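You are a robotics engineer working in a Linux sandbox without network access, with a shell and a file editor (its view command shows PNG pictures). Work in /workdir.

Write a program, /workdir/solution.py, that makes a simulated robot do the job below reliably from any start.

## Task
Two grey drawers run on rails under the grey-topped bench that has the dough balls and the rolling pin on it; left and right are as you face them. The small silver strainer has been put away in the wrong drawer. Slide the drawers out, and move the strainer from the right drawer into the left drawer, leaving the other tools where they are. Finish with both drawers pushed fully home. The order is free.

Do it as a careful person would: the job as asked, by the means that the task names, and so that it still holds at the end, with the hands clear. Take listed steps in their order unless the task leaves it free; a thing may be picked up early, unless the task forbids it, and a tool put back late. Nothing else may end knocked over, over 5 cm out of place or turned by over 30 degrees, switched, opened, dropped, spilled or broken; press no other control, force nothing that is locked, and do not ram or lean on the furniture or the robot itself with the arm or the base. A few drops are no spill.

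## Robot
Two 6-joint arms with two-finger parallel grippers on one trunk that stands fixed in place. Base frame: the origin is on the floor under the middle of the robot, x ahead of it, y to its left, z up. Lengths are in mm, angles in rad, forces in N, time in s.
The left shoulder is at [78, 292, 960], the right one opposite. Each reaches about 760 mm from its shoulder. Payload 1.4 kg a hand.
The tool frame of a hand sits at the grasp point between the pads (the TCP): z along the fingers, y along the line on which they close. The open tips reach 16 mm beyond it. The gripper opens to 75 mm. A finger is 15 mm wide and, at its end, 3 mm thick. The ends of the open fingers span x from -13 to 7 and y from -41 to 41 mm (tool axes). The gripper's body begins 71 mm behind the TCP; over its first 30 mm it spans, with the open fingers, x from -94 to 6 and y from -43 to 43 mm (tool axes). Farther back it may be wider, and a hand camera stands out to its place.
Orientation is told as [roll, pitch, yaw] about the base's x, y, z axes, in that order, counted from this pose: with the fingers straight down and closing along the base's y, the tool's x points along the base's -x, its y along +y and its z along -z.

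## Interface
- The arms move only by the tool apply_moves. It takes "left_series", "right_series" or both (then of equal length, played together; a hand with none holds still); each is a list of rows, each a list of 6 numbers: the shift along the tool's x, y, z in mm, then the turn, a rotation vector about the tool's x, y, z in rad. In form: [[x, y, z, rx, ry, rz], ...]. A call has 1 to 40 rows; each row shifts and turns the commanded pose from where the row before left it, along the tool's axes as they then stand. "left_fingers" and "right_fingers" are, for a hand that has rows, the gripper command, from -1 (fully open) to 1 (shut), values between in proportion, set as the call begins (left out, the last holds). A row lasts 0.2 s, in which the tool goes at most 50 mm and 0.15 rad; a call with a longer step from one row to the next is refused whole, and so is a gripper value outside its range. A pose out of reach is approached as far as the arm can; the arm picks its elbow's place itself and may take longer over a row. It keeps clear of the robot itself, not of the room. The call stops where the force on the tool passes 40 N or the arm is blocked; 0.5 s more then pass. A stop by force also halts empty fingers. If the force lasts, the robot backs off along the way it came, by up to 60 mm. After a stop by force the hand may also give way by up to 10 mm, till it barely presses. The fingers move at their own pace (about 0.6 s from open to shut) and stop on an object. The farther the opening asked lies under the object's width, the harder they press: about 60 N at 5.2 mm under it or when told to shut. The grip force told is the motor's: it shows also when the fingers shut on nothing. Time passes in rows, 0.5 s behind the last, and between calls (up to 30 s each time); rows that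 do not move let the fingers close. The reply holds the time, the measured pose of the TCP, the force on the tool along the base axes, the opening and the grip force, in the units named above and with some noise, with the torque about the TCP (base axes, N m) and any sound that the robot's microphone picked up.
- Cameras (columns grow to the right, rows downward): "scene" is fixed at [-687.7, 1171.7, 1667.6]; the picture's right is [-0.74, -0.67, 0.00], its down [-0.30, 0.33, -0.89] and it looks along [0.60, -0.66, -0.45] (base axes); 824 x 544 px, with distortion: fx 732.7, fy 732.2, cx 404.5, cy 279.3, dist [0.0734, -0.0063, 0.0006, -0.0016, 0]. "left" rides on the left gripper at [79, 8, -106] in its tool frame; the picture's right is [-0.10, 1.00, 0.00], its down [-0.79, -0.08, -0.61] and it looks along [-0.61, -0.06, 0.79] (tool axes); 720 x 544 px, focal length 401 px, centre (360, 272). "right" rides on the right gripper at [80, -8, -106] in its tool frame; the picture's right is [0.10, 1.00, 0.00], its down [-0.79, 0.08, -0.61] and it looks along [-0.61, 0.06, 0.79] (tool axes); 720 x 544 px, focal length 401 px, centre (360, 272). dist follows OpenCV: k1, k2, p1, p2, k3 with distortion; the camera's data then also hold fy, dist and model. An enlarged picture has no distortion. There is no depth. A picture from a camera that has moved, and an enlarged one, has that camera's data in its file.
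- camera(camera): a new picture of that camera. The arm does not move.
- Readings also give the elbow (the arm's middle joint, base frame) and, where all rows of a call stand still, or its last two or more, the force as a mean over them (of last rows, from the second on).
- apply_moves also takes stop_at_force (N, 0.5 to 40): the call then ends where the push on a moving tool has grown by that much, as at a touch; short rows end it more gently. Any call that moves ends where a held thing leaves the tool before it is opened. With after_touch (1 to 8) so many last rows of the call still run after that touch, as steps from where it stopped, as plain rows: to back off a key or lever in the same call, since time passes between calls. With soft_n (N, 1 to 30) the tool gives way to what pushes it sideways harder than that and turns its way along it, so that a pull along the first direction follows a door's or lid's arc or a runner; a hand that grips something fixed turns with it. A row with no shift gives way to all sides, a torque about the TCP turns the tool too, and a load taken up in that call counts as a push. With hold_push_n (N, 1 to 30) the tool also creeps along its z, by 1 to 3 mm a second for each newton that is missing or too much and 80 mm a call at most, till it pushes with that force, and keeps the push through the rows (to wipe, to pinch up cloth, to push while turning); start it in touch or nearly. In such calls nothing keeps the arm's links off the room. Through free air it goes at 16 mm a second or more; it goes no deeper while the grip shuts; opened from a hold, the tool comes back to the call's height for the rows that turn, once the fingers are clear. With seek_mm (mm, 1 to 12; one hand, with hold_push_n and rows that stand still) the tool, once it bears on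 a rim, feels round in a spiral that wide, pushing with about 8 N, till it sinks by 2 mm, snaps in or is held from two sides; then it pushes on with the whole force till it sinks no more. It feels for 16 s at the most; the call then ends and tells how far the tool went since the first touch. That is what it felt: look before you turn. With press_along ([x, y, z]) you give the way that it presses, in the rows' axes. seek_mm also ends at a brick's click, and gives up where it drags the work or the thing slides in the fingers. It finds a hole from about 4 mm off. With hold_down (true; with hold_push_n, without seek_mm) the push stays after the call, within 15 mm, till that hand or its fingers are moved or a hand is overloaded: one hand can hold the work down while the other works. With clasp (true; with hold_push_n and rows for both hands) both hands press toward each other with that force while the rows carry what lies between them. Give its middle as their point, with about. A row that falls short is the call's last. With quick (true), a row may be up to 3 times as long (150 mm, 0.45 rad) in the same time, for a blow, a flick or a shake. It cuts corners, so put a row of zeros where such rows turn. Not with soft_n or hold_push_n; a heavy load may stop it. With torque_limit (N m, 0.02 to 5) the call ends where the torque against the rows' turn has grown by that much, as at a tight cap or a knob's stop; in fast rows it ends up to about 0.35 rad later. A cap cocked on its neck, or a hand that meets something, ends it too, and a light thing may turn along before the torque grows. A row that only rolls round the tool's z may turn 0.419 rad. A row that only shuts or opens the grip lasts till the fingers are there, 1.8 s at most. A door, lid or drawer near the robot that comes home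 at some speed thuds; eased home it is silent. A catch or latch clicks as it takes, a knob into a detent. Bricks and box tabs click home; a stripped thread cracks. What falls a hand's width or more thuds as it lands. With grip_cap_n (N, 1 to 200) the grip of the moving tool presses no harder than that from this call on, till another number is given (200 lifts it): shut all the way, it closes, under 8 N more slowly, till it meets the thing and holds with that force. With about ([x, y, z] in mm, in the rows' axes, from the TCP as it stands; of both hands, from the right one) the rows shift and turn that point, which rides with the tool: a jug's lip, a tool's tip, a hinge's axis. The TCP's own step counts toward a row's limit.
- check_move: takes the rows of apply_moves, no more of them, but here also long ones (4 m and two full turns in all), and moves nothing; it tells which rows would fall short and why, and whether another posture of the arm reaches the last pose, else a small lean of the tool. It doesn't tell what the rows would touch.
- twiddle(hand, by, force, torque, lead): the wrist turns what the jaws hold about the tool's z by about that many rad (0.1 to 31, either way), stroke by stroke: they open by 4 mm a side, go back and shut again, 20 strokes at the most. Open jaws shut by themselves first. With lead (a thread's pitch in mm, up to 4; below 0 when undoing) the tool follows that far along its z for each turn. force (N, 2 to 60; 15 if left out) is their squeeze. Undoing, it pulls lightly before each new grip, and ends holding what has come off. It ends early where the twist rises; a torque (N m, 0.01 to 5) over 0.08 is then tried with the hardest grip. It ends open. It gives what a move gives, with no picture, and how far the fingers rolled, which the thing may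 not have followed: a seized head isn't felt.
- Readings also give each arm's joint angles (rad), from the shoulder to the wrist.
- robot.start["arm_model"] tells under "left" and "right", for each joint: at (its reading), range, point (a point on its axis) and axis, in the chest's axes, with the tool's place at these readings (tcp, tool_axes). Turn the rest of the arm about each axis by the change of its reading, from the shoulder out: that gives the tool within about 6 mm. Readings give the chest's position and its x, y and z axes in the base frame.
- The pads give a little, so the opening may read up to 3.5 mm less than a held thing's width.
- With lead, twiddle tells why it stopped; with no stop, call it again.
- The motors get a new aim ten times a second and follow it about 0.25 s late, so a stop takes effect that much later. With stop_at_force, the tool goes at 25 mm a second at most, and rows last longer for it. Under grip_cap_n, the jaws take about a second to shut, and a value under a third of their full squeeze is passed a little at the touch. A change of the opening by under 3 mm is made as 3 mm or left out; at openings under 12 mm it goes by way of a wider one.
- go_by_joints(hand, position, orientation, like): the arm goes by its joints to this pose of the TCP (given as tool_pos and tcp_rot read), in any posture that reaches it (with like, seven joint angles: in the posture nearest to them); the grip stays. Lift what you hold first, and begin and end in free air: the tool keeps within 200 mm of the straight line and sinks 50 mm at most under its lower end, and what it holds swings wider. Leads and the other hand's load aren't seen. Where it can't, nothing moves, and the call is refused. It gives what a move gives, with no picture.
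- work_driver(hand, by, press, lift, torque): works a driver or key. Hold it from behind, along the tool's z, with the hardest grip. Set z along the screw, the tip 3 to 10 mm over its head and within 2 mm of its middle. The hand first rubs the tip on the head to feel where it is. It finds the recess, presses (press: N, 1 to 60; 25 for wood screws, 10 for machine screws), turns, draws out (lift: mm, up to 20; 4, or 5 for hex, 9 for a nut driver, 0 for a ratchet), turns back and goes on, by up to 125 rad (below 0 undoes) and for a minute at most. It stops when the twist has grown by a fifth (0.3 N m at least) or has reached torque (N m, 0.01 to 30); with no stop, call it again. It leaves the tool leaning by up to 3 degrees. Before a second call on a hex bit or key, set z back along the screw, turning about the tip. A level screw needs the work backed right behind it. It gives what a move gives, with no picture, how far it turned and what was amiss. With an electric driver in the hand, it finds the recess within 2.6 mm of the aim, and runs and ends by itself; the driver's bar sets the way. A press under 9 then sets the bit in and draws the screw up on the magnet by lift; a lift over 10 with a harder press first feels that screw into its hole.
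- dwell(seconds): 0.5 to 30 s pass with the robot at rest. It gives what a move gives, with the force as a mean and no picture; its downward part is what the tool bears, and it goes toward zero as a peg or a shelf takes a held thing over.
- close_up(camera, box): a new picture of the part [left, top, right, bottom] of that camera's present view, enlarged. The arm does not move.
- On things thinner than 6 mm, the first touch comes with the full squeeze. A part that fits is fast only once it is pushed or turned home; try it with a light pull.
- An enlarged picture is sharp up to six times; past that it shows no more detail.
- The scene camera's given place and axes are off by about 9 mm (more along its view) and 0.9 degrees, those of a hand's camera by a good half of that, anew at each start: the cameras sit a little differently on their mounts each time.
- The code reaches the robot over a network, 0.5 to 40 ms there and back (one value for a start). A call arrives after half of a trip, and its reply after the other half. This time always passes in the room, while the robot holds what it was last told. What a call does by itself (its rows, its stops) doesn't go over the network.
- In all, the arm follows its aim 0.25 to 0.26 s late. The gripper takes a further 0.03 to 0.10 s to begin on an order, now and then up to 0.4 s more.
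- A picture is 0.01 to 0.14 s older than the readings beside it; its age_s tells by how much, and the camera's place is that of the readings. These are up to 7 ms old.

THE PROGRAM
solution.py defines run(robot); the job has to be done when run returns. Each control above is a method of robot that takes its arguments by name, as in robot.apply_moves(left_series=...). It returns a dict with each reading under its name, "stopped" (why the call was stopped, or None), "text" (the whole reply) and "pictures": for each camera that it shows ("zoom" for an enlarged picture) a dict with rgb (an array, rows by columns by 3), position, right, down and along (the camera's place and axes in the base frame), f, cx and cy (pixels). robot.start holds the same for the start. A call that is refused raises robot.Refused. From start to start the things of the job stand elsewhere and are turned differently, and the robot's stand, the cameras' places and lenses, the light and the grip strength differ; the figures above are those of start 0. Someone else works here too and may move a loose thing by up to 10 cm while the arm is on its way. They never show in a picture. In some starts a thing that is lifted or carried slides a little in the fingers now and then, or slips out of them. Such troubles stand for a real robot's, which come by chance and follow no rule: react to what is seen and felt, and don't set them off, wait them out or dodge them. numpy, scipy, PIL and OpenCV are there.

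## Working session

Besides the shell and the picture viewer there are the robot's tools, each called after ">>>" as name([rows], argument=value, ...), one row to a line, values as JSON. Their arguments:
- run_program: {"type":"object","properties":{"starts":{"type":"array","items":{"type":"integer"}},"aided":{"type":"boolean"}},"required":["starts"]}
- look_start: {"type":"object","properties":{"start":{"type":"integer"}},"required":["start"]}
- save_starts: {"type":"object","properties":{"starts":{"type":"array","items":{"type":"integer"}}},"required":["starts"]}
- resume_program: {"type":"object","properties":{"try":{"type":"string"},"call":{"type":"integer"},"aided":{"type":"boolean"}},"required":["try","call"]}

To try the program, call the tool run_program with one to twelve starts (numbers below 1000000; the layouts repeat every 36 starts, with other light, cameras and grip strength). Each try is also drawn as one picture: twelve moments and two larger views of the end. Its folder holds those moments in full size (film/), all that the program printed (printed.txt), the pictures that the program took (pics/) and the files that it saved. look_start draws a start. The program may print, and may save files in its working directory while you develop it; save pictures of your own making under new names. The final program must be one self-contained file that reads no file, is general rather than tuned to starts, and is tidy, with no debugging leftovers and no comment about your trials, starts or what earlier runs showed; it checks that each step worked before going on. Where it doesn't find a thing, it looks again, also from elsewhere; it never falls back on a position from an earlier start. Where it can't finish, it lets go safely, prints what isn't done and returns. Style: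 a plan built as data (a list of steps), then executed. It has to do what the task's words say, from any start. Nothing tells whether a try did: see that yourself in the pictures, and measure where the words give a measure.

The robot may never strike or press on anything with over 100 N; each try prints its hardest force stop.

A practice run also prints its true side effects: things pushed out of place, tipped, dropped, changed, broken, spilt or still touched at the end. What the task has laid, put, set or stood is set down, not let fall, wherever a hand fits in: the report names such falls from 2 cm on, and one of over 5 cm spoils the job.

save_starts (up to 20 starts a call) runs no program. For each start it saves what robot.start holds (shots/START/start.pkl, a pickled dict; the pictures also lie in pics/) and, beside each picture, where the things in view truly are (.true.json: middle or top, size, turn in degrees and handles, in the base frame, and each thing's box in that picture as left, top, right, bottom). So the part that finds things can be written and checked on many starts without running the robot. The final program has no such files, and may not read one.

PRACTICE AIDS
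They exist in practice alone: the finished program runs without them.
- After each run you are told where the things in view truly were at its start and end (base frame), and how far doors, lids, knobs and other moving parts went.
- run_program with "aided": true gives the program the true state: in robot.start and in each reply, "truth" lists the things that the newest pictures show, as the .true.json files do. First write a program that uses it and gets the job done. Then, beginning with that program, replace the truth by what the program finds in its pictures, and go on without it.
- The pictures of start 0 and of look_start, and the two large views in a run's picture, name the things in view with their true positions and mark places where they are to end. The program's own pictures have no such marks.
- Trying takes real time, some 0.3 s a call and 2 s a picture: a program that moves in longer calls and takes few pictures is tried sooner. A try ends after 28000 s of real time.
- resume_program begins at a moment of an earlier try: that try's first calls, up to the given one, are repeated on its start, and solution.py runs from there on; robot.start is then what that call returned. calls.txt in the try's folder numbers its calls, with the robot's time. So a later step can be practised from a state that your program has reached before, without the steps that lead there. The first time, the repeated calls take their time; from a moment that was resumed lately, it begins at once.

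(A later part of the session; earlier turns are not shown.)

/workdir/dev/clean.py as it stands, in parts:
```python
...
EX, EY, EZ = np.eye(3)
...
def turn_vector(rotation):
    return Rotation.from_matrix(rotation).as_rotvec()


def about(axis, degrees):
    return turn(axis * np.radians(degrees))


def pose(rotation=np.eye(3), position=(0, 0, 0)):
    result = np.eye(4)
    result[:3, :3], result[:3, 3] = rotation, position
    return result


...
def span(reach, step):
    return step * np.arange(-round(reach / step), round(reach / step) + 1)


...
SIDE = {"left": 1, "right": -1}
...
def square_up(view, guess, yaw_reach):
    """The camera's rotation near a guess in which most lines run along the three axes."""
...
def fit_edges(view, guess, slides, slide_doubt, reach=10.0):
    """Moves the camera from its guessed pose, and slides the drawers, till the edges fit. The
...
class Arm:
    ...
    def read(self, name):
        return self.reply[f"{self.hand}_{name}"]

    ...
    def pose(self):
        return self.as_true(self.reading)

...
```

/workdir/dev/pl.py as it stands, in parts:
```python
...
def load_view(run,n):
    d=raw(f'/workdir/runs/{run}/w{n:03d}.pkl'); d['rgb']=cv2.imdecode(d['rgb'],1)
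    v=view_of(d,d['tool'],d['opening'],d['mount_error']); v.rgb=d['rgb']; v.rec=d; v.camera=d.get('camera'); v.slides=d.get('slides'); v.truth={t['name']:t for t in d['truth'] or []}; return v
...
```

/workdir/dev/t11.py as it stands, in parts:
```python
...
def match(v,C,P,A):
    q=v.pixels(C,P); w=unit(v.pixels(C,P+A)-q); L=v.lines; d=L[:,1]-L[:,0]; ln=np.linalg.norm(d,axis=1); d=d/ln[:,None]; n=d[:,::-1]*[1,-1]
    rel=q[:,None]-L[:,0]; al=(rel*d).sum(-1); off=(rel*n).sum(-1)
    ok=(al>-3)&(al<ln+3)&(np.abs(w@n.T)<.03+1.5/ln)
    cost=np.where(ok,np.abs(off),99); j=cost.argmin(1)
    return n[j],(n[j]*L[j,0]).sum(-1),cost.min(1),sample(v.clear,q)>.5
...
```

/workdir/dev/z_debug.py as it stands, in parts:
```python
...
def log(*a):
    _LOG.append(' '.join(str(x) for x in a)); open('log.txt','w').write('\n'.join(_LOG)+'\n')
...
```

View /workdir/pics/a.png

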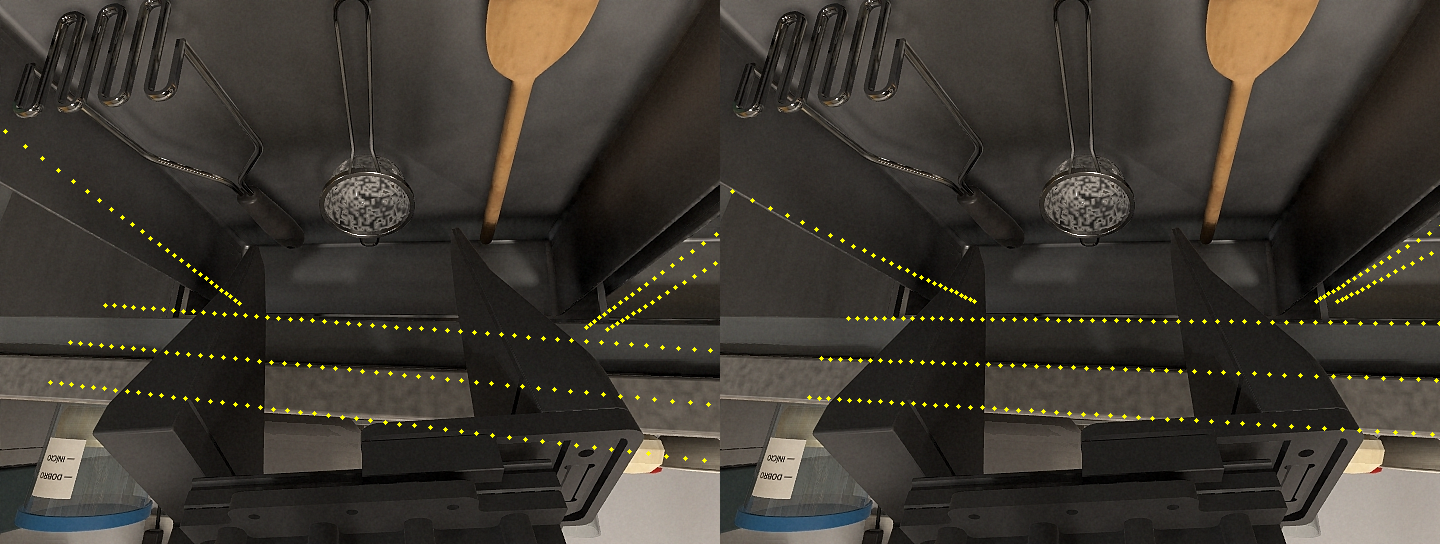

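```bash
cd /workdir/dev && cat > t87.py <<'EOF'
import glob,re,numpy as np
rows=[]
for f in sorted(glob.glob('/workdir/runs/0[23]*/log.txt')):
    L=[l for l in open(f) if l.startswith('LOOK')]
    offs={'left':[],'right':[]}; rs=[]
    for l in L:
        m=re.match(r'LOOK (\d+) (\w+) (\w+) \[(.*?)\] ([\d.]+) ([\d.]+) corr \[(.*?)\] \[(.*?)\] off \[(.*?)\]',l)
        if not m: continue
        near,far=float(m[5]),float(m[6]); off=np.array(m[9].split(),float)
        rs.append((m[1],m[2],m[3],m[4],near,far,np.array(m[7].split(),float),np.array(m[8].split(),float),off,np.mean(offs[m[2]]+[np.zeros(3)],0),len(offs[m[2]])))
        if m[3]=='good': offs[m[2]].append(off)
    for r in rs:
        rows.append((f[14:-8],*r,np.linalg.norm(r[8]-r[9])))
good=[r for r in rows if r[3]=='good']
print(len(rows),len(good))
sh=np.array([max(r[5],r[6]) for r in good]); dv=np.array([r[-1] for r in good])
print(np.percentile(sh,[0,.5,1,2,5,25,50]),np.percentile(dv,[50,90,99,99.5,100]))
for r in rows:
    if r[3]!='good' or max(r[5],r[6])<0.64 or r[-1]>14: print(r[0],*r[1:7],r[7],r[8],r[9],r[11],'dev %.0f'%r[-1])
EOF
python3 t87.py
```

```text
2981 2957
[0.5  0.55 0.58 0.61 0.65 0.74 0.81] [ 3.9029992   8.9622194  17.53037423 19.66191068 24.74412249]
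020_start110 9 left good 0, 68, 24 0.61 0.61 [-2.2  6.9 -0.8] [-0.1  0.5  0.7] [4.9 1.5 0. ] 0 dev 5
020_start110 37 left good 44, 0, 26 0.58 0.59 [ 1.8 -3.9 -0.6] [ 0.2 -0.4  0.1] [-5.1  8.2  0.1] 23 dev 4
020_start111 40 right good 13, 49, 81 0.59 0.59 [ 1.3  5.9 -4. ] [ 0.2 -0.5 -1.1] [-0.2  7.6  3.4] 10 dev 4
020_start112 24 left good 0, 0, 56 0.68 0.68 [ -8.6   9.6 -14.3] [ 1.5 -0.3  2.2] [ 5.2 -7.7  8.8] 9 dev 16
020_start113 22 left good 0, 0, 46 0.56 0.87 [ 5.  19.8 -5.1] [-3.6  1.4  2.1] [ -6.7 -15.9   4.4] 9 dev 17
020_start113 36 right good 7, 71, 28 0.68 0.73 [ -2.1 -16.2   3.2] [-0.4  1.  -0.6] [ 2.7 19.5 -5.4] 6 dev 16
020_start115 8 right good 7, 59, 48 0.63 0.63 [ 3.6 -3.3  0.6] [ 0.1 -0.3 -0.1] [  4.7   0.9 -10.7] 1 dev 6
020_start115 37 left good 67, 0, 32 0.63 0.73 [-6.6  8.5  3.2] [ 0.1 -0.1  0.2] [ 14.7  -8.  -11.6] 17 dev 16
020_start115 41 right good 10, 51, 33 0.51 0.51 [ 9.  -1.1  0.3] [ 0.8  0.6 -1.1] [  2.7   2.5 -13.9] 11 dev 9
020_start116 20 left good 0, 0, 101 0.67 0.81 [ 8.3 16.4 -5.6] [-2.3 -0.7  3.1] [-9.1 -9.  14.4] 7 dev 17
020_start116 30 left good 61, 4, 41 0.74 0.78 [ 6.  14.8  2.8] [-1.9  1.   0. ] [ -7.1 -13.5   0.4] 12 dev 15
020_start116 36 right good 27, 34, 112 0.62 0.62 [-2.2  0.3  1.8] [0. 1. 0.] [ 3.8  9.2 -3.3] 8 dev 3
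020_start116 37 right good 8, 55, 23 0.58 0.62 [ 1.3 -4.8  0.1] [-0.4 -0.  -0.3] [ 2.5 14.  -3.4] 9 dev 6
020_start117 41 right good 15, 53, 33 0.61 0.6 [ 3.9  3.2 -2.4] [ 0.1  0.2 -0.4] [ 4.7  4.2 -7.7] 13 dev 3
020_start119 38 right good 4, 47, 70 0.6 0.59 [-3.4 -1.2  3.1] [-0.2 -1.  -0.2] [ 4.1  6.1 -3.9] 12 dev 3
022_start1013 22 left BAD 0, 0, 16 0.16 0.47 [0. 0. 0.] [ 0. -0.  0.] [-0.9  4.4  1.7] 9 dev 6
022_start1013 36 right good 6, 36, 68 0.5 0.51 [0.7 0.3 1.3] [-0.   0.6 -0.6] [ 2.2  9.  -4.3] 8 dev 5
022_start1019 32 right good 2, 42, 23 0.58 0.58 [ 2.1 -2.   0.1] [-0.  -0.2 -0. ] [-0.   3.  -0.6] 9 dev 3
022_start1019 33 right good 10, 49, 79 0.61 0.62 [-3.8 -1.   3.9] [-0.2 -1.  -0. ] [ 3.8  4.  -4.5] 10 dev 6
023_start1020 38 left good 0, 0, 87 0.59 0.59 [-2.4 -2.7 -6. ] [ 3.9 -2.9  2.3] [ 3.3 -7.8  7. ] 15 dev 11
023_start1020 50 right good 0, 0, 72 0.57 0.58 [-0.4  1.5 -4.4] [ 2.4 -0.8  2.8] [-1.7  2.1  5.3] 17 dev 4
023_start1020 59 right good 0, 5, 103 0.78 0.83 [  8.5  -4.  -10.2] [0.  0.8 0.2] [-10.1  10.3  13. ] 20 dev 15
023_start1020 62 left good 0, 0, 67 0.39 0.54 [-6.  -2.5 -9.6] [ 2.1 -4.5  1.7] [ 7.6  3.5 10.9] 25 dev 15
023_start1020 74 left good 0, 0, 75 0.53 0.53 [-1.  -5.5 -6.1] [ 3.9 -3.4  1.9] [ 0.8 -1.5  8. ] 31 dev 9
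023_start1020 85 right good 0, 0, 45 0.49 0.52 [ -8.    2.9 -10. ] [-1.9 -4.4  2.1] [ 8.6  0.7 10.3] 30 dev 13
023_start1020 86 right BAD 0, 0, 52 0.45 0.48 [0. 0. 0.] [0. 0. 0.] [ 8.6  0.7 10.3] 31 dev 13
023_start1020 99 left good 0, 3, 65 0.58 0.58 [ 1.4 -3.  -0.8] [-0.1 -0.1  0.3] [-1.  -3.9  2. ] 41 dev 4
023_start1020 111 left good 0, 2, 72 0.6 0.6 [-2.3  4.7 -2.7] [0.6 1.3 0.8] [-0.5 -3.9  1.5] 47 dev 3
023_start1021 46 left good 53, 0, 20 0.56 0.59 [ 1.  -0.5 -0.4] [-0.   0.1 -0. ] [ 5.9 -6.  -2.2] 21 dev 5
023_start1022 12 left good 47, 0, 48 0.62 0.63 [ 0.   1.  -0.5] [-0.2  0.   0.2] [ 2.7 -4.2  2.4] 1 dev 3
023_start1023 8 right good 70, 60, 50 0.7 0.78 [ -0.8 -20.6   5. ] [ 1.1  1.8 -1.3] [ 0.7 18.6  3.6] 1 dev 20
023_start1023 9 left good 42, 0, 32 0.44 0.58 [-15.8  13.3   7.8] [-0.1 -0.1  0.2] [ 16.1 -10.4 -11.5] 0 dev 22
023_start1023 33 right good 0, 60, 15 0.69 0.8 [  0.7 -18.    0.7] [ 0.7  2.6 -1.3] [-2.4 15.1  0.2] 6 dev 14
023_start1024 7 right good 18, 68, 25 0.83 0.89 [-9.5 -7.   4.1] [-2.  -0.7  0.3] [ 9.5  3.8 -9.7] 0 dev 14
023_start1024 9 right good 0, 52, 3 0.63 0.63 [ 2.8 -1.6  0.4] [1.  0.4 0.7] [ 6.4  1.4 -6.4] 2 dev 1
023_start1024 10 right BAD 0, 38, 0 0.66 0.68 [0. 0. 0.] [-0.  0. -0.] [ 6.4  1.4 -6.4] 3 dev 1
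023_start1026 20 right BAD 0, 0, 12 0.31 0.32 [0. 0. 0.] [ 0. -0.  0.] [-5.2 -1.9 -3.8] 7 dev 6
023_start1027 7 right good 12, 61, 36 0.67 0.81 [-10.4  -4.    7. ] [-1.  -1.4  0.2] [ 10.4   0.2 -17.2] 0 dev 20
023_start1027 8 right good 0, 60, 39 0.62 0.63 [ 1.1 -0.1 -0.6] [-0.2 -0.4  0.2] [  9.3   0.3 -16.5] 1 dev 9
023_start1027 24 right BAD 0, 0, 36 0.52 0.61 [0. 0. 0.] [ 0. -0.  0.] [ 6.3 -8.9 -6.4] 9 dev 6
023_start1027 37 right good 2, 54, 12 0.54 0.53 [ 0.6 -7.5  5.3] [ 1.   0.9 -0.5] [  7.2   2.9 -12.4] 11 dev 8
023_start1027 38 right good 64, 54, 143 0.36 0.71 [-9.2 -2.8 15.7] [ 0.1  0.  -1.6] [ 16.4   5.7 -28.1] 12 dev 25
023_start1027 39 right good 16, 58, 37 0.31 0.51 [ 5.2  3.3 -4.1] [-0.1  0.7 -0.8] [ 11.1   2.4 -24. ] 13 dev 16
023_start1028 28 left good 62, 0, 35 0.77 0.85 [ 0.3 10.   4.5] [ 0.3 -0.   0. ] [ -1.  -13.1  -5.5] 11 dev 14
023_start1028 32 right good 6, 54, 30 0.61 0.63 [ 3.2 -2.3  1.2] [-0.2  0.3 -0.2] [-3. -0. -9.] 9 dev 4
023_start1028 34 right BAD 12, 66, 35 0.42 0.41 [0. 0. 0.] [ 0. -0. -0.] [  1.4   0.6 -16.9] 11 dev 10
023_start1028 35 right good 30, 66, 57 0.62 0.63 [-6.  -3.1 -0.7] [ 0.1  0.6 -0.6] [  7.3   3.7 -16.2] 11 dev 13
023_start1028 36 right good 11, 59, 29 0.56 0.56 [ 6.3  0.1 -1.5] [-0.5 -0.3  0.2] [  1.    3.6 -14.7] 12 dev 8
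023_start1028 37 right good 17, 45, 37 0.61 0.55 [-0.5  2.1 -0.2] [-0.2  0.  -0.2] [  1.5   1.5 -14.5] 13 dev 7
023_start1029 8 right good 1, 53, 30 0.57 0.61 [  3.7 -16.1   1.8] [ 2.6  2.  -1.3] [-4.6 18.1  6.4] 1 dev 18
023_start1029 21 right good 61, 0, 55 0.64 0.87 [  4.5 -17.9 -14.9] [ 3.5  0.7 -2.3] [-5.9 23.4 16.9] 6 dev 21
023_start1029 32 left good 51, 0, 30 0.54 0.58 [-7.1 10.1  3. ] [0.1 0.1 0. ] [ 17.1 -18.  -11. ] 15 dev 21
023_start1029 34 right good 1, 64, 14 0.62 0.78 [-2.  -9.5  4.8] [-1.  -0.7  0.3] [-0.9 24.3  2.8] 9 dev 15
023_start1030 7 right good 8, 63, 36 0.65 0.81 [-8.2 -8.6  4.5] [-1.2 -0.6  0.1] [  8.3   9.9 -10.9] 0 dev 17
023_start1030 9 right good 0, 45, 4 0.61 0.62 [1.1 3.2 1.5] [0.7 1.  0.5] [ 4.6  4.3 -9.8] 2 dev 4
023_start1030 23 left BAD 0, 0, 40 0.73 0.74 [0. 0. 0.] [ 0. -0.  0.] [-2.3 -2.7  1.1] 8 dev 4
023_start1030 43 right good 4, 43, 25 0.62 0.55 [3.5 0.9 1.8] [ 0.5  0.3 -0.9] [  8.2   6.9 -11.6] 15 dev 8
023_start1031 33 left good 60, 0, 34 0.63 0.71 [-5.  11.6 -5.3] [ 0.   0.1 -0.1] [  3.1 -13.3   2. ] 16 dev 14
024_start1020 24 left good 0, 0, 70 0.42 0.56 [-11.5  13.7 -12.7] [ 0.6 -3.3  2.4] [ 11.6 -14.3   9.5] 9 dev 21
024_start1020 36 left good 58, 0, 21 0.58 0.59 [0.7 0.5 0.1] [-0.  -0.  -0.1] [ 3.4 -5.7 -2.5] 19 dev 3
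024_start110 23 left good 0, 0, 53 0.6 0.57 [  1.8   3.2 -12.4] [ 0.4 -1.6  3.2] [4.3 2.1 8.3] 14 dev 9
024_start110 33 left BAD 39, 0, 22 0.5 0.5 [0. 0. 0.] [-0. -0.  0.] [ 1.1 10.9  0.2] 22 dev 4
024_start110 35 left good 0, 68, 35 0.62 0.63 [-0.2 -0.   2.9] [ 0.5 -0.6 -0.6] [ 6.   6.3 -1.9] 23 dev 6
025_start1046 9 left good 0, 62, 22 0.59 0.58 [-2.   0.9 -0.3] [0.  0.3 0.7] [ 4.9  6.2 -0.5] 0 dev 8
025_start1048 24 left good 0, 0, 52 0.34 0.52 [-10.2  11.4  -8.3] [1.9 0.9 2.2] [10.9 -7.5  3.8] 9 dev 15
025_start1058 24 left BAD 0, 0, 35 0.62 0.61 [0. 0. 0.] [-0.  0.  0.] [-2.2  2.2 -1.5] 9 dev 4
025_start1058 37 left good 44, 0, 30 0.59 0.59 [ 5.3 -0.6 -1.5] [0.1 0.1 0.1] [-2.5 -1.4  2.8] 19 dev 4
025_start1060 24 left BAD 0, 0, 31 0.78 0.78 [0. 0. 0.] [-0.  0.  0.] [ 3.9  4.2 -4.2] 9 dev 1
025_start1060 25 left BAD 0, 0, 39 0.93 0.97 [0. 0. 0.] [ 0.  0. -0.] [ 3.9  4.2 -4.2] 9 dev 1
025_start1064 55 right good 0, 49, 29 0.55 0.57 [ 1.1 -1.5 -0.4] [-0.1  0.3 -0.2] [-2.5 -1.7 -7.4] 21 dev 5
025_start1064 56 right good 48, 60, 145 0.68 0.72 [-14.3  -3.8  12.4] [-0.1  1.4  0.1] [ 11.7   2.1 -19.8] 22 dev 18
025_start1064 57 right good 15, 70, 38 0.66 0.72 [-4.9 -1.4  1. ] [-0.   0.1 -0.6] [ 16.7   3.5 -20.8] 23 dev 22
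025_start1067 24 left good 0, 0, 47 0.48 0.71 [-10.2  28.3  -8.2] [-0.6 -6.4  4.2] [  8.3 -19.4  10.4] 9 dev 24
025_start1067 40 right good 18, 60, 21 0.57 0.55 [ 2.   2.4 -3. ] [-0.8 -0.4  0.4] [-4.5  7.1  1.3] 11 dev 5
025_start1071 8 right good 22, 61, 53 0.54 0.67 [ 3.5 -9.1  2.6] [ 1.7  1.  -0.8] [-7.4 16.6  5.9] 1 dev 14
025_start1076 43 right good 0, 70, 27 0.62 0.67 [ -1.5 -17.9   4.5] [-0.1  0.9 -0.3] [-0.7 15.3 -4.7] 12 dev 16
025_start1079 24 left good 0, 0, 55 0.54 0.66 [-14.6  -3.   -7.3] [ 5.4 -1.4  2.5] [15.7 -6.   3.6] 9 dev 17
025_start1079 32 left good 57, 0, 29 0.6 0.6 [ 0.5 -1.3  1. ] [-0.1  0.6  0.1] [ 0.6 -1.1 -5.8] 15 dev 4
025_start1079 34 left good 43, 0, 21 0.61 0.59 [ 0.9  4.8 -0.1] [-0.3  0.5  0.1] [ 2.9 -5.6 -7.4] 17 dev 5
025_start1079 35 left good 46, 0, 70 0.55 0.6 [-8.5  0.6  8.3] [-0.2  0.3  0.1] [ 11.3  -6.2 -15.7] 18 dev 16
025_start1092 14 left good 69, 0, 42 0.7 0.79 [-7.8  8.6  4.7] [-0.1 -0.1  0. ] [  8.4 -12.5  -4.5] 1 dev 14
025_start1092 26 left good 0, 0, 47 0.33 0.58 [ -6.9  12.1 -12. ] [ 1.1 -3.4  2.4] [  7.3 -14.8  10.9] 9 dev 18
025_start1092 37 left good 18, 0, 52 0.51 0.51 [ 5.6 -0.4 -5.7] [-1.1 -0.9  0.2] [ 4.1 -2.   2.2] 18 dev 4
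027_start1024 8 right good 12, 49, 61 0.61 0.6 [ 0.8  3.5 -5.5] [-1.6 -0.4  0.6] [ 7.5  0.7 -4. ] 1 dev 4
027_start1024 24 left BAD 0, 0, 38 0.54 0.54 [0. 0. 0.] [ 0. -0. -0.] [ 0.9  3.4 -2.4] 9 dev 1
027_start1024 54 right good 19, 55, 63 0.48 0.55 [-1.4 -0.5  6.1] [-0.2 -0.6 -0.7] [ 11.5   2.1 -12.9] 16 dev 13
027_start1024 55 right good 16, 54, 15 0.53 0.46 [ 8.6 -0.9 -0.5] [ 0.8  0.4 -0.7] [  2.9   3.1 -12.4] 17 dev 10
027_start1048 32 left BAD 0, 0, 29 0.33 0.45 [0. 0. 0.] [ 0. -0. -0.] [ 1.   2.4 -4.9] 13 dev 3
027_start1048 43 left good 53, 0, 36 0.62 0.62 [1.8 0.  0.7] [-1.4 -0.1 -0.1] [ 1.3  2.4 -4.8] 21 dev 3
028_start1024 24 left BAD 0, 0, 39 0.54 0.54 [0. 0. 0.] [ 0.  0. -0.] [ 0.7  3.9 -2.8] 9 dev 1
028_start1024 49 left good 58, 0, 30 0.58 0.6 [ 4.5 -2.2 -0.9] [ 0.1  0.2 -0.1] [ 1.6  2.8 -8.2] 25 dev 6
028_start1024 53 left good 0, 78, 45 0.58 0.58 [-2.7 -3.2 -0. ] [-0.1  0.1  0.3] [ 8.   0.8 -5.2] 27 dev 8
028_start1058 24 left BAD 0, 0, 27 0.39 0.43 [0. 0. 0.] [ 0.  0. -0.] [ 1.2  5.  -2.2] 9 dev 4
028_start1058 37 left BAD 0, 0, 25 0.55 0.53 [0. 0. 0.] [ 0. -0. -0.] [-0.9  3.1 -1.5] 15 dev 3
028_start1071 24 left BAD 0, 0, 32 1.0 0.97 [0. 0. 0.] [-0.  0. -0.] [-3.  -5.1  2.5] 9 dev 4
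028_start1071 38 left good 0, 0, 76 0.6 0.78 [  5.2  13.1 -17.8] [-1.3  0.5  4.4] [ -9.7 -17.3  12.7] 16 dev 19
029_start1097 24 left good 0, 0, 67 0.82 0.83 [  3.4  14.6 -10.4] [-2.8  1.1  1.8] [ -5.7 -12.1  10. ] 9 dev 14
029_start1098 7 right good 0, 41, 26 0.63 0.63 [ 8.5  2.6 -4.5] [-0.9  1.5 -0.6] [-8.5 -2.4  8.1] 0 dev 12
029_start1098 9 left good 42, 0, 32 0.52 0.63 [-5.5  7.1  6.5] [ 0.7  0.3 -0.4] [  5.6  -7.4 -11.5] 0 dev 15
029_start1098 20 right BAD 0, 0, 24 0.37 0.39 [0. 0. 0.] [-0.  0.  0.] [-3.6  2.9  6.8] 7 dev 5
029_start1098 31 left good 69, 0, 32 0.6 0.74 [-10.    9.1   4.6] [-0.4  0.6  0.8] [ 15.5 -11.  -19.1] 13 dev 18
029_start1099 7 right good 10, 63, 43 0.42 0.78 [-16.5  -8.4   9.6] [-0.9 -0.3  0.1] [ 16.6   1.9 -17.3] 0 dev 24
029_start1099 46 left good 46, 0, 29 0.62 0.6 [ 8.3 -4.8 -2.8] [-0.   0.4  0.4] [  7.3   5.9 -10.1] 21 dev 5
029_start1099 48 right good 3, 53, 20 0.54 0.59 [ 7.7  7.4 -3.5] [ 0.8  0.7 -0.5] [ 9.5 -5.9 -7.2] 15 dev 6
029_start1099 49 right good 47, 54, 154 0.5 0.73 [-11.1  -8.   16.1] [-0.3 -0.1 -0.7] [ 20.7   1.9 -23.3] 16 dev 20
029_start1099 50 right good 12, 64, 37 0.47 0.67 [ 0.2 -4.4  0.3] [ 0.7  0.7 -1.1] [ 20.6   6.3 -23.5] 17 dev 20
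029_start1100 32 right good 3, 48, 20 0.61 0.61 [ 0.4 -3.  -0.5] [-0.3  0.3 -0.1] [ 1.4 -1.7 -7.9] 9 dev 3
029_start1100 34 right good 10, 60, 34 0.54 0.54 [ 0.5 -2.3 -0.7] [ 0.1  0.7 -0.7] [  3.5   2.9 -15.5] 11 dev 9
029_start1100 35 right good 11, 55, 31 0.61 0.62 [ 0.8  1.7 -0.4] [-0.3 -0.4  0.3] [  2.7   1.2 -15.1] 12 dev 7
029_start1100 36 right good 12, 59, 28 0.63 0.63 [-7.2 -0.4  0.4] [-0.2 -0.  -0.2] [  9.9   1.6 -15.5] 13 dev 10
029_start1101 8 right good 46, 60, 25 0.6 0.7 [  4.7 -19.2   3.9] [ 2.3  2.1 -1.3] [-2.8 19.7  2.9] 1 dev 20
029_start1101 12 left good 70, 0, 39 0.69 0.78 [ 1.4 13.7  3.6] [ 0.  -0.4 -0.4] [  0.6 -15.8  -8.2] 3 dev 14
029_start1101 21 right good 56, 0, 72 0.51 0.8 [  4.2 -11.7 -17. ] [ 3.   0.8 -2.5] [-4.4 18.6 17.6] 6 dev 19
029_start1101 32 left good 46, 0, 34 0.6 0.62 [ 1.2 -3.1 -2. ] [0.1 0.3 0.3] [ 6.7 -4.6 -6. ] 15 dev 6
029_start1101 34 right good 0, 63, 21 0.5 0.66 [-1.3 -8.4  0.2] [-0.6 -0.7  0.2] [-3.4 27.2  2.8] 9 dev 17
029_start1102 7 right good 14, 69, 46 0.67 0.83 [-7.3 -8.8  4.7] [-0.4 -1.5  0.4] [  7.4   9.  -10. ] 0 dev 15
029_start1102 31 left good 52, 0, 34 0.62 0.76 [-0.1 13.5  5.8] [-2.6 -0.4 -0.2] [ -3.9 -15.3  -1.4] 14 dev 17
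029_start1104 43 left good 40, 0, 11 0.62 0.62 [0.8 3.9 4.2] [ 0.5 -0.8 -0.5] [ 3.3 -4.9 -6.3] 20 dev 4
029_start1104 46 left good 49, 0, 23 0.63 0.59 [ 2.4 -0.5 -0.4] [-0.2  0.1  0.1] [ 4.4 -5.2 -9.1] 23 dev 6
029_start1104 48 right good 0, 44, 2 0.6 0.6 [ 0.2 10.4  0.2] [-0.4 -0.5  0.1] [ 1.3  5.6 -3.4] 13 dev 3
029_start1108 9 left good 43, 0, 37 0.54 0.68 [-8.3  2.4  9. ] [ 0.8 -0.1 -0.4] [  8.3  -0.7 -16.5] 0 dev 18
029_start1108 31 left good 76, 0, 133 0.65 0.84 [-4.  -1.5  5.5] [0.3 0.7 0.2] [ 13.8  -5.8 -21.6] 14 dev 17
029_start1108 32 left good 56, 0, 31 0.58 0.6 [ 5.4 -2.4 -3. ] [0.3 0.1 0.2] [  8.3  -3.4 -18.5] 15 dev 10
029_start1108 33 right good 0, 70, 21 0.66 0.75 [ -2.6 -16.7  12.3] [-0.8  1.1 -1.1] [-1.8 17.9 -3.8] 8 dev 16
029_start1110 31 left good 44, 0, 10 0.61 0.6 [-1.2 -1.8 -0.5] [ 0.6 -0.4  0.4] [ 0.4 -3.3 -1. ] 14 dev 3
029_start1110 37 right good 16, 46, 91 0.63 0.63 [ 3.1 -4.1 -6.6] [ 0.8  0.2 -0.1] [-2.9 11.2  5.5] 10 dev 7
029_start1111 8 right good 14, 49, 21 0.58 0.6 [ 0.9 -4.8  1.5] [ 1.7  1.4 -1.2] [-2.2 10.4  4.4] 1 dev 8
029_start1111 19 right BAD 0, 0, 24 0.47 0.46 [0. 0. 0.] [-0. -0.  0.] [-2.   0.7  0.8] 6 dev 5
029_start1111 20 right good 0, 0, 70 0.21 0.61 [-15.7  -3.  -14.4] [ 0.3 -4.9  2. ] [13.7  3.7 15.3] 6 dev 20
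029_start1111 33 right BAD 0, 0, 17 0.39 0.46 [0. 0. 0.] [ 0.  0. -0.] [ 0.6  5.8 -0.4] 13 dev 3
029_start1111 60 right good 4, 55, 9 0.63 0.62 [-4.7  0.6 -1.4] [-0.6 -0.8  1. ] [ 1.8 10.7  7.4] 21 dev 7
030_start1046 9 left good 0, 57, 21 0.54 0.55 [-1.   1.1 -0.2] [0.1 0.4 0.7] [ 4.3  5.5 -0.6] 0 dev 7
030_start1064 7 right good 10, 62, 39 0.75 0.81 [-5.3 -4.3  6.9] [0.3 0.7 0.2] [  5.3   3.1 -13.6] 0 dev 15
030_start1064 20 right good 0, 0, 56 0.46 0.5 [-2.   8.5 -8.4] [ 2.5 -5.1  1.8] [ 3.8 -7.1  3.6] 7 dev 13
030_start1064 27 left good 70, 4, 58 0.75 0.82 [ 4.6 11.6  8.5] [-0.7 -0.6 -0.5] [ -4.8 -11.3  -6. ] 10 dev 15
030_start1064 30 left good 55, 0, 22 0.61 0.61 [-2.9 -2.8 -3.4] [ 1.5 -0.1 -0.4] [ 2.7 -1.3  1.5] 13 dev 4
030_start1064 33 right good 51, 62, 170 0.67 0.75 [-9.6 -4.  11.5] [ 0.2  1.3 -0.1] [ 10.8   2.1 -18.5] 10 dev 16
030_start1064 34 right good 16, 73, 31 0.64 0.71 [-4.2 -8.6  1.4] [-0.4  0.4 -0.5] [ 15.   10.6 -19.9] 11 dev 20
030_start1081 12 left good 67, 0, 55 0.79 0.84 [-6.9 11.1  4.1] [-0.8  1.5  0.9] [  5.8 -18.9   2.5] 1 dev 16
030_start1081 40 left good 0, 0, 103 0.94 0.94 [ 8.8 14.3 -7.4] [-1.9  2.1  1.8] [ -5.5 -13.4  12.8] 14 dev 15
030_start1081 47 left good 66, 0, 35 0.66 0.82 [-1.8 13.8  0.5] [-1.5  1.3  0.6] [ -1.6 -19.5   1.9] 19 dev 15
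030_start1081 52 right good 0, 62, 14 0.47 0.57 [ -0.4 -12.6   5.1] [-0.3  0.   0. ] [ 0.1 10.8 -7.7] 18 dev 11
030_start1081 53 right good 32, 34, 101 0.59 0.56 [-1.   6.9 -2.3] [-0.2  1.8 -0.1] [ 1.1  3.9 -5.4] 19 dev 4
030_start1081 54 right good 11, 58, 15 0.62 0.61 [-0.2 -0.5 -0.9] [-0.8  0.3 -0.4] [ 1.3  4.4 -4.5] 20 dev 3
030_start1083 31 left good 47, 0, 25 0.69 0.78 [-3.2 13.4  3.3] [ 0.7  0.4 -0.1] [  2.  -16.2  -3.6] 14 dev 15
030_start1085 7 right good 24, 58, 23 0.6 0.61 [ 3.4  0.3 -0.6] [ 0.   0.1 -0.1] [-3.4  1.5 -0.6] 0 dev 4
030_start1085 22 left BAD 0, 0, 33 0.58 0.85 [0. 0. 0.] [-0. -0.  0.] [-4.   4.4  1.8] 9 dev 6
030_start1086 46 left good 43, 0, 28 0.57 0.57 [ 1.  -0.4 -2.5] [ 0.5 -0.2 -0.2] [ 0.4 -2.6 -1.9] 21 dev 1
030_start1086 48 right good 0, 52, 11 0.75 0.82 [  0.2 -12.4   0.5] [-0.1 -1.1  0. ] [-0.2 18.9 -0.6] 15 dev 15
030_start1087 8 right good 6, 55, 46 0.63 0.62 [ 1.8 -0.  -0.6] [-0.1 -0.2  0.2] [ 4.4  3.  -9.8] 1 dev 5
030_start1087 38 right good 10, 65, 39 0.56 0.63 [-10.   -5.9   5.7] [ 0.9  0.5 -1.1] [ 17.7   6.7 -19.6] 11 dev 19
030_start110 36 left good 0, 68, 52 0.62 0.68 [-13.4   8.4   5.7] [ 0.6 -0.5 -0.7] [19.9  8.9 -4.7] 25 dev 19
030_start1100 45 right good 44, 56, 142 0.65 0.72 [-9.7 -0.4 11.3] [-0.1  1.2 -0.2] [ 10.5   3.1 -20.6] 16 dev 18
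030_start1100 46 right good 13, 58, 23 0.61 0.62 [ 3.7  1.5 -4.1] [-0.   0.3 -0.4] [  6.8   1.6 -16.5] 17 dev 11
030_start1105 34 right good 0, 62, 20 0.58 0.65 [ -3.5 -13.9   7.1] [ 0.2 -0.4 -0.1] [ 5.5 20.3 -5.2] 9 dev 16
030_start1105 35 right good 35, 36, 105 0.63 0.62 [ 4.1 10.2 -4.5] [ 0.  -1.  -1.2] [ 1.3 10.1 -0.7] 10 dev 4
031_start1076 8 right good 62, 74, 56 0.72 0.79 [ -5.9 -12.8   5.1] [ 0.6  0.5 -0.5] [ 4.6 13.3 -2.9] 1 dev 15
031_start1076 19 right good 0, 0, 59 0.62 0.63 [-9.6  3.8 -6.6] [ 1.3 -3.3  2.4] [ 7.3 -7.1  7.4] 6 dev 13
031_start1076 32 right good 0, 0, 62 0.57 0.64 [-15.2  10.8  -2. ] [ 2.  -3.6  2.5] [16.6 -8.4  3.3] 13 dev 18
031_start1076 44 left good 0, 0, 65 0.28 0.62 [ -1.4   9.4 -16.3] [ 1.5 -3.8  2.6] [  0.8 -10.2  15.9] 15 dev 18
031_start1088 20 left good 0, 0, 58 0.02 0.54 [-11.8  -1.1 -14.2] [-1.2 -5.8  4.9] [ 8.2  8.5 22.3] 7 dev 24
031_start1088 32 right BAD 0, 0, 29 0.4 0.46 [0. 0. 0.] [-0. -0. -0.] [-0.8  5.5 -2.4] 11 dev 3
031_start1089 37 right good 31, 48, 94 0.62 0.59 [ 1.4  4.2 -0.8] [-0.3 -2.2  0.6] [ 6.8  3.5 -5.8] 12 dev 3
031_start1090 45 right good 21, 43, 84 0.58 0.58 [-0.9  7.4 -4.7] [ 0.4 -0.4 -0. ] [ 2.5  6.4 -1.3] 14 dev 3
031_start1090 46 right good 4, 57, 17 0.63 0.61 [ 1.4 -1.4 -0.8] [-1.1 -0.2  0.1] [ 1.1  7.7 -0.4] 15 dev 4
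031_start1091 32 right good 9, 48, 29 0.6 0.6 [ 4.8  1.8 -1. ] [ 0.1 -0.  -0.3] [-4.2  2.4  1.1] 9 dev 5
031_start1093 37 left good 54, 0, 70 0.63 0.63 [-3.9  4.  -1.5] [-0.1 -2.  -0. ] [ 4.6 -5.2 -4.6] 14 dev 5
031_start1095 8 right good 74, 69, 65 0.64 0.77 [  0.2 -22.8   5.4] [ 1.   1.7 -1.4] [-2.  19.8  4.2] 1 dev 21
031_start1095 9 left good 49, 0, 35 0.6 0.71 [-4.3  6.2  5.8] [ 0.2 -0.1  0.4] [  4.4  -7.1 -12.5] 0 dev 15
031_start1095 32 left good 59, 0, 20 0.58 0.58 [-1.5 -0.4 -1.2] [-0.2  0.1  0.2] [  9.   -8.1 -16.2] 17 dev 11
031_start1095 33 right good 0, 67, 22 0.62 0.74 [  2.7 -23.1   0.6] [ 0.6  2.2 -1.2] [-4.5 24.5 -0.2] 6 dev 20
031_start1096 36 left good 52, 0, 31 0.57 0.6 [2.8 1.6 0.2] [0.  0.  0.1] [ 4.1  0.5 -8.8] 19 dev 7
031_start1096 37 right good 0, 66, 5 0.5 0.52 [-1.5 -6.1 -0.1] [-4.  -1.5  0.1] [4.5 0.4 0.9] 8 dev 5
031_start1096 39 right good 8, 53, 39 0.61 0.61 [2.5 0.6 0.4] [-1.1 -0.8 -0.1] [ 3.7 -6.2 -1.5] 10 dev 3
031_start1106 23 left BAD 0, 0, 37 0.6 0.65 [0. 0. 0.] [ 0. -0.  0.] [-0.9 -1.2 -1.2] 8 dev 2
031_start1106 25 left BAD 0, 0, 39 0.68 0.67 [0. 0. 0.] [ 0. -0.  0.] [-0.5  3.1 -1.7] 9 dev 4
031_start1106 34 left good 52, 0, 23 0.6 0.62 [ 1.8 -0.4 -3. ] [ 0.1 -0.   0. ] [-1.3 -2.7  0.6] 15 dev 3
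031_start1106 42 right good 22, 53, 26 0.59 0.59 [ 0.5  1.5 -0.4] [ 0.2 -0.3 -0. ] [-2.6  4.5 -4.6] 11 dev 3
031_start1113 45 right good 6, 42, 79 0.59 0.59 [-1.5  1.3 -1.9] [0.3 0.2 0.3] [ 0.2 -0.4  2.9] 16 dev 2
031_start1114 42 left good 50, 0, 32 0.51 0.58 [-8.5  1.5  3.9] [-0.2  0.1  0.1] [10.3 -8.2 -4. ] 19 dev 10
```

```bash
cd /workdir/dev && cat > t88.py <<'EOF'
exec(open('pl.py').read())
np.set_printoptions(suppress=True,precision=1,linewidth=200)
cases=[('031_start1088',20),('031_start1076',19),('031_start1076',32),('031_start1076',44),('030_start1064',20),('029_start1111',20),('025_start1092',26),('025_start1048',24),('024_start1020',24),('025_start1067',24),('025_start1079',24),('024_start110',23),('023_start1020',62),('023_start1020',85),('028_start1071',38),('030_start1081',40),('031_start1088',32),('031_start1088',19)]
for run,n in cases:
    v=load_view(run,n); r=v.rec
    G=r['guess']; prior=(G@v.mount)[:3,:3]
    sq=square_up(v,prior,10)
    likeliest=np.linalg.inv(r['bench'])@v.tool
    out=[]
    for p in span(7.5,1.5):
        R=about(EY,p)@sq
        guess=pose(R@v.mount[:3,:3].T,likeliest[:3,3])@v.mount
        f=fit_edges(v,guess,r['slides0'],{k:6 for k in SIDE},20)
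        out.append((f.share,sum(f.met.values()),p,likeliest[:3,3]-(f.camera@np.linalg.inv(v.mount))[:3,3]))
    b=max(out,key=lambda o:o[0]*(o[1]>30))
    print(run,n,'sq-prior',np.degrees(turn_vector(sq@prior.T)),' '.join('%2d'%(100*o[0]) for o in out),'| best',b[2],b[1],b[3],'at0',out[5][3])
EOF
OMP_NUM_THREADS=1 python3 t88.py
```

```text
031_start1088 20 sq-prior [ 3.1 -6.6 -2.6] 36 36 37 36 36 37 66 71 73 68 56 | best 4.5 90 [ -5.5 -15.1  10.4] at0 [-13.1   2.2 -10.1]
031_start1076 19 sq-prior [-1.1 -3.4 -2.5] 21 21 29 41 60 64 62 59 53 56 39 | best 0.0 58 [12.8 -7.6  7.8] at0 [12.8 -7.6  7.8]
031_start1076 32 sq-prior [-1.2 -3.6 -3. ] 18 23 26 34 54 63 64 43 39 38 36 | best 1.5 61 [13.5 -5.9 -0.6] at0 [16.4 -8.5  3.4]
031_start1076 44 sq-prior [-0.4 -4.3 -2.4] 33 33 38 43 59 61 70 71 59 68 64 | best 3.0 75 [-6.8 -9.9  8. ] at0 [  0.5 -10.2  15.9]
030_start1064 20 sq-prior [-1.7 -4.6 -3.4] 29 40 36 44 45 44 64 62 49 58 54 | best 1.5 73 [ 0.8 -7.9 -0.5] at0 [-6.  -6.5  3.3]
029_start1111 20 sq-prior [-1.9 -4.6 -1.9] 30 31 30 31 52 60 65 67 75 74 75 | best 7.5 79 [-10.4  -4.8   1.2] at0 [13.8 -0.  15.2]
025_start1092 26 sq-prior [ 0.3 -3.4 -2.6] 23 22 33 41 40 58 64 66 65 58 53 | best 3.0 54 [ -5.  -14.6   5.9] at0 [  7.  -14.8  10.9]
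025_start1048 24 sq-prior [-0.7  0.8 -2.8] 21 21 21 34 44 54 57 63 46  8 10 | best 3.0 57 [ -3.3 -14.6  -0.6] at0 [  7.3 -12.3   7.9]
024_start1020 24 sq-prior [ 0.7 -3.3 -2.4] 36 35 33 38 48 57 65 67 68 66 51 | best 4.5 81 [ -5.2 -10.4   1. ] at0 [ 12.1 -14.    9.4]
025_start1067 24 sq-prior [ 4.1 -5.7 -3.1] 24 23 25 33 48 69 68 45 38 31 19 | best 0.0 45 [ 11.4 -18.5   9.4] at0 [ 11.4 -18.5   9.4]
025_start1079 24 sq-prior [-3.7 -3.6 -3.3] 25 17 24 30 54 65 66 46 42 36 33 | best 1.5 53 [11.  -3.4  0.3] at0 [15.5 -6.1  3.7]
024_start110 23 sq-prior [ 1.2 -2.4 -2.4] 25 25 34 35 44 56 58 78 69 64 49 | best 3.0 73 [ 1.7 -3.1  1.8] at0 [ 8.4 -2.1  9.5]
023_start1020 62 sq-prior [-0.  -4.5 -2.8] 38 41 36 35 44 52 59 68 66 60 53 | best 3.0 85 [ 2.8 -4.4  5.9] at0 [ 7.9  2.5 10.9]
023_start1020 85 sq-prior [-0.5 -5.1 -1. ] 38 47 46 47 48 52 50 58 70 70 55 | best 4.5 57 [ 0.1 -6.7  1.4] at0 [ 8.9 -3.3 10.2]
028_start1071 38 sq-prior [ 3.6  0.5 -2.9] 30 31 48 53 54 69 77 60 47 51 50 | best 1.5 77 [-10.4 -17.8   9.7] at0 [ -7.4 -16.4  12.3]
030_start1081 40 sq-prior [ 3.2 -0.5 -0.1] 40 41 40 68 77 91 78 64 66 56 60 | best 0.0 101 [ -6.3 -14.6  12.8] at0 [ -6.3 -14.6  12.8]
031_start1088 32 sq-prior [-0.6 -4.8 -1.8] 21 21 21 33 48 48 70 69 75 63 53 | best 4.5 47 [ 2.  -3.  -2.3] at0 [ 2.8 -1.5 12.2]
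031_start1088 19 sq-prior [-0.9  0.4  1. ] 36 58 63 66 77 81 72 61 60 58 36 | best 0.0 86 [-3.6  7.7  8.1] at0 [-3.6  7.7  8.1]
```

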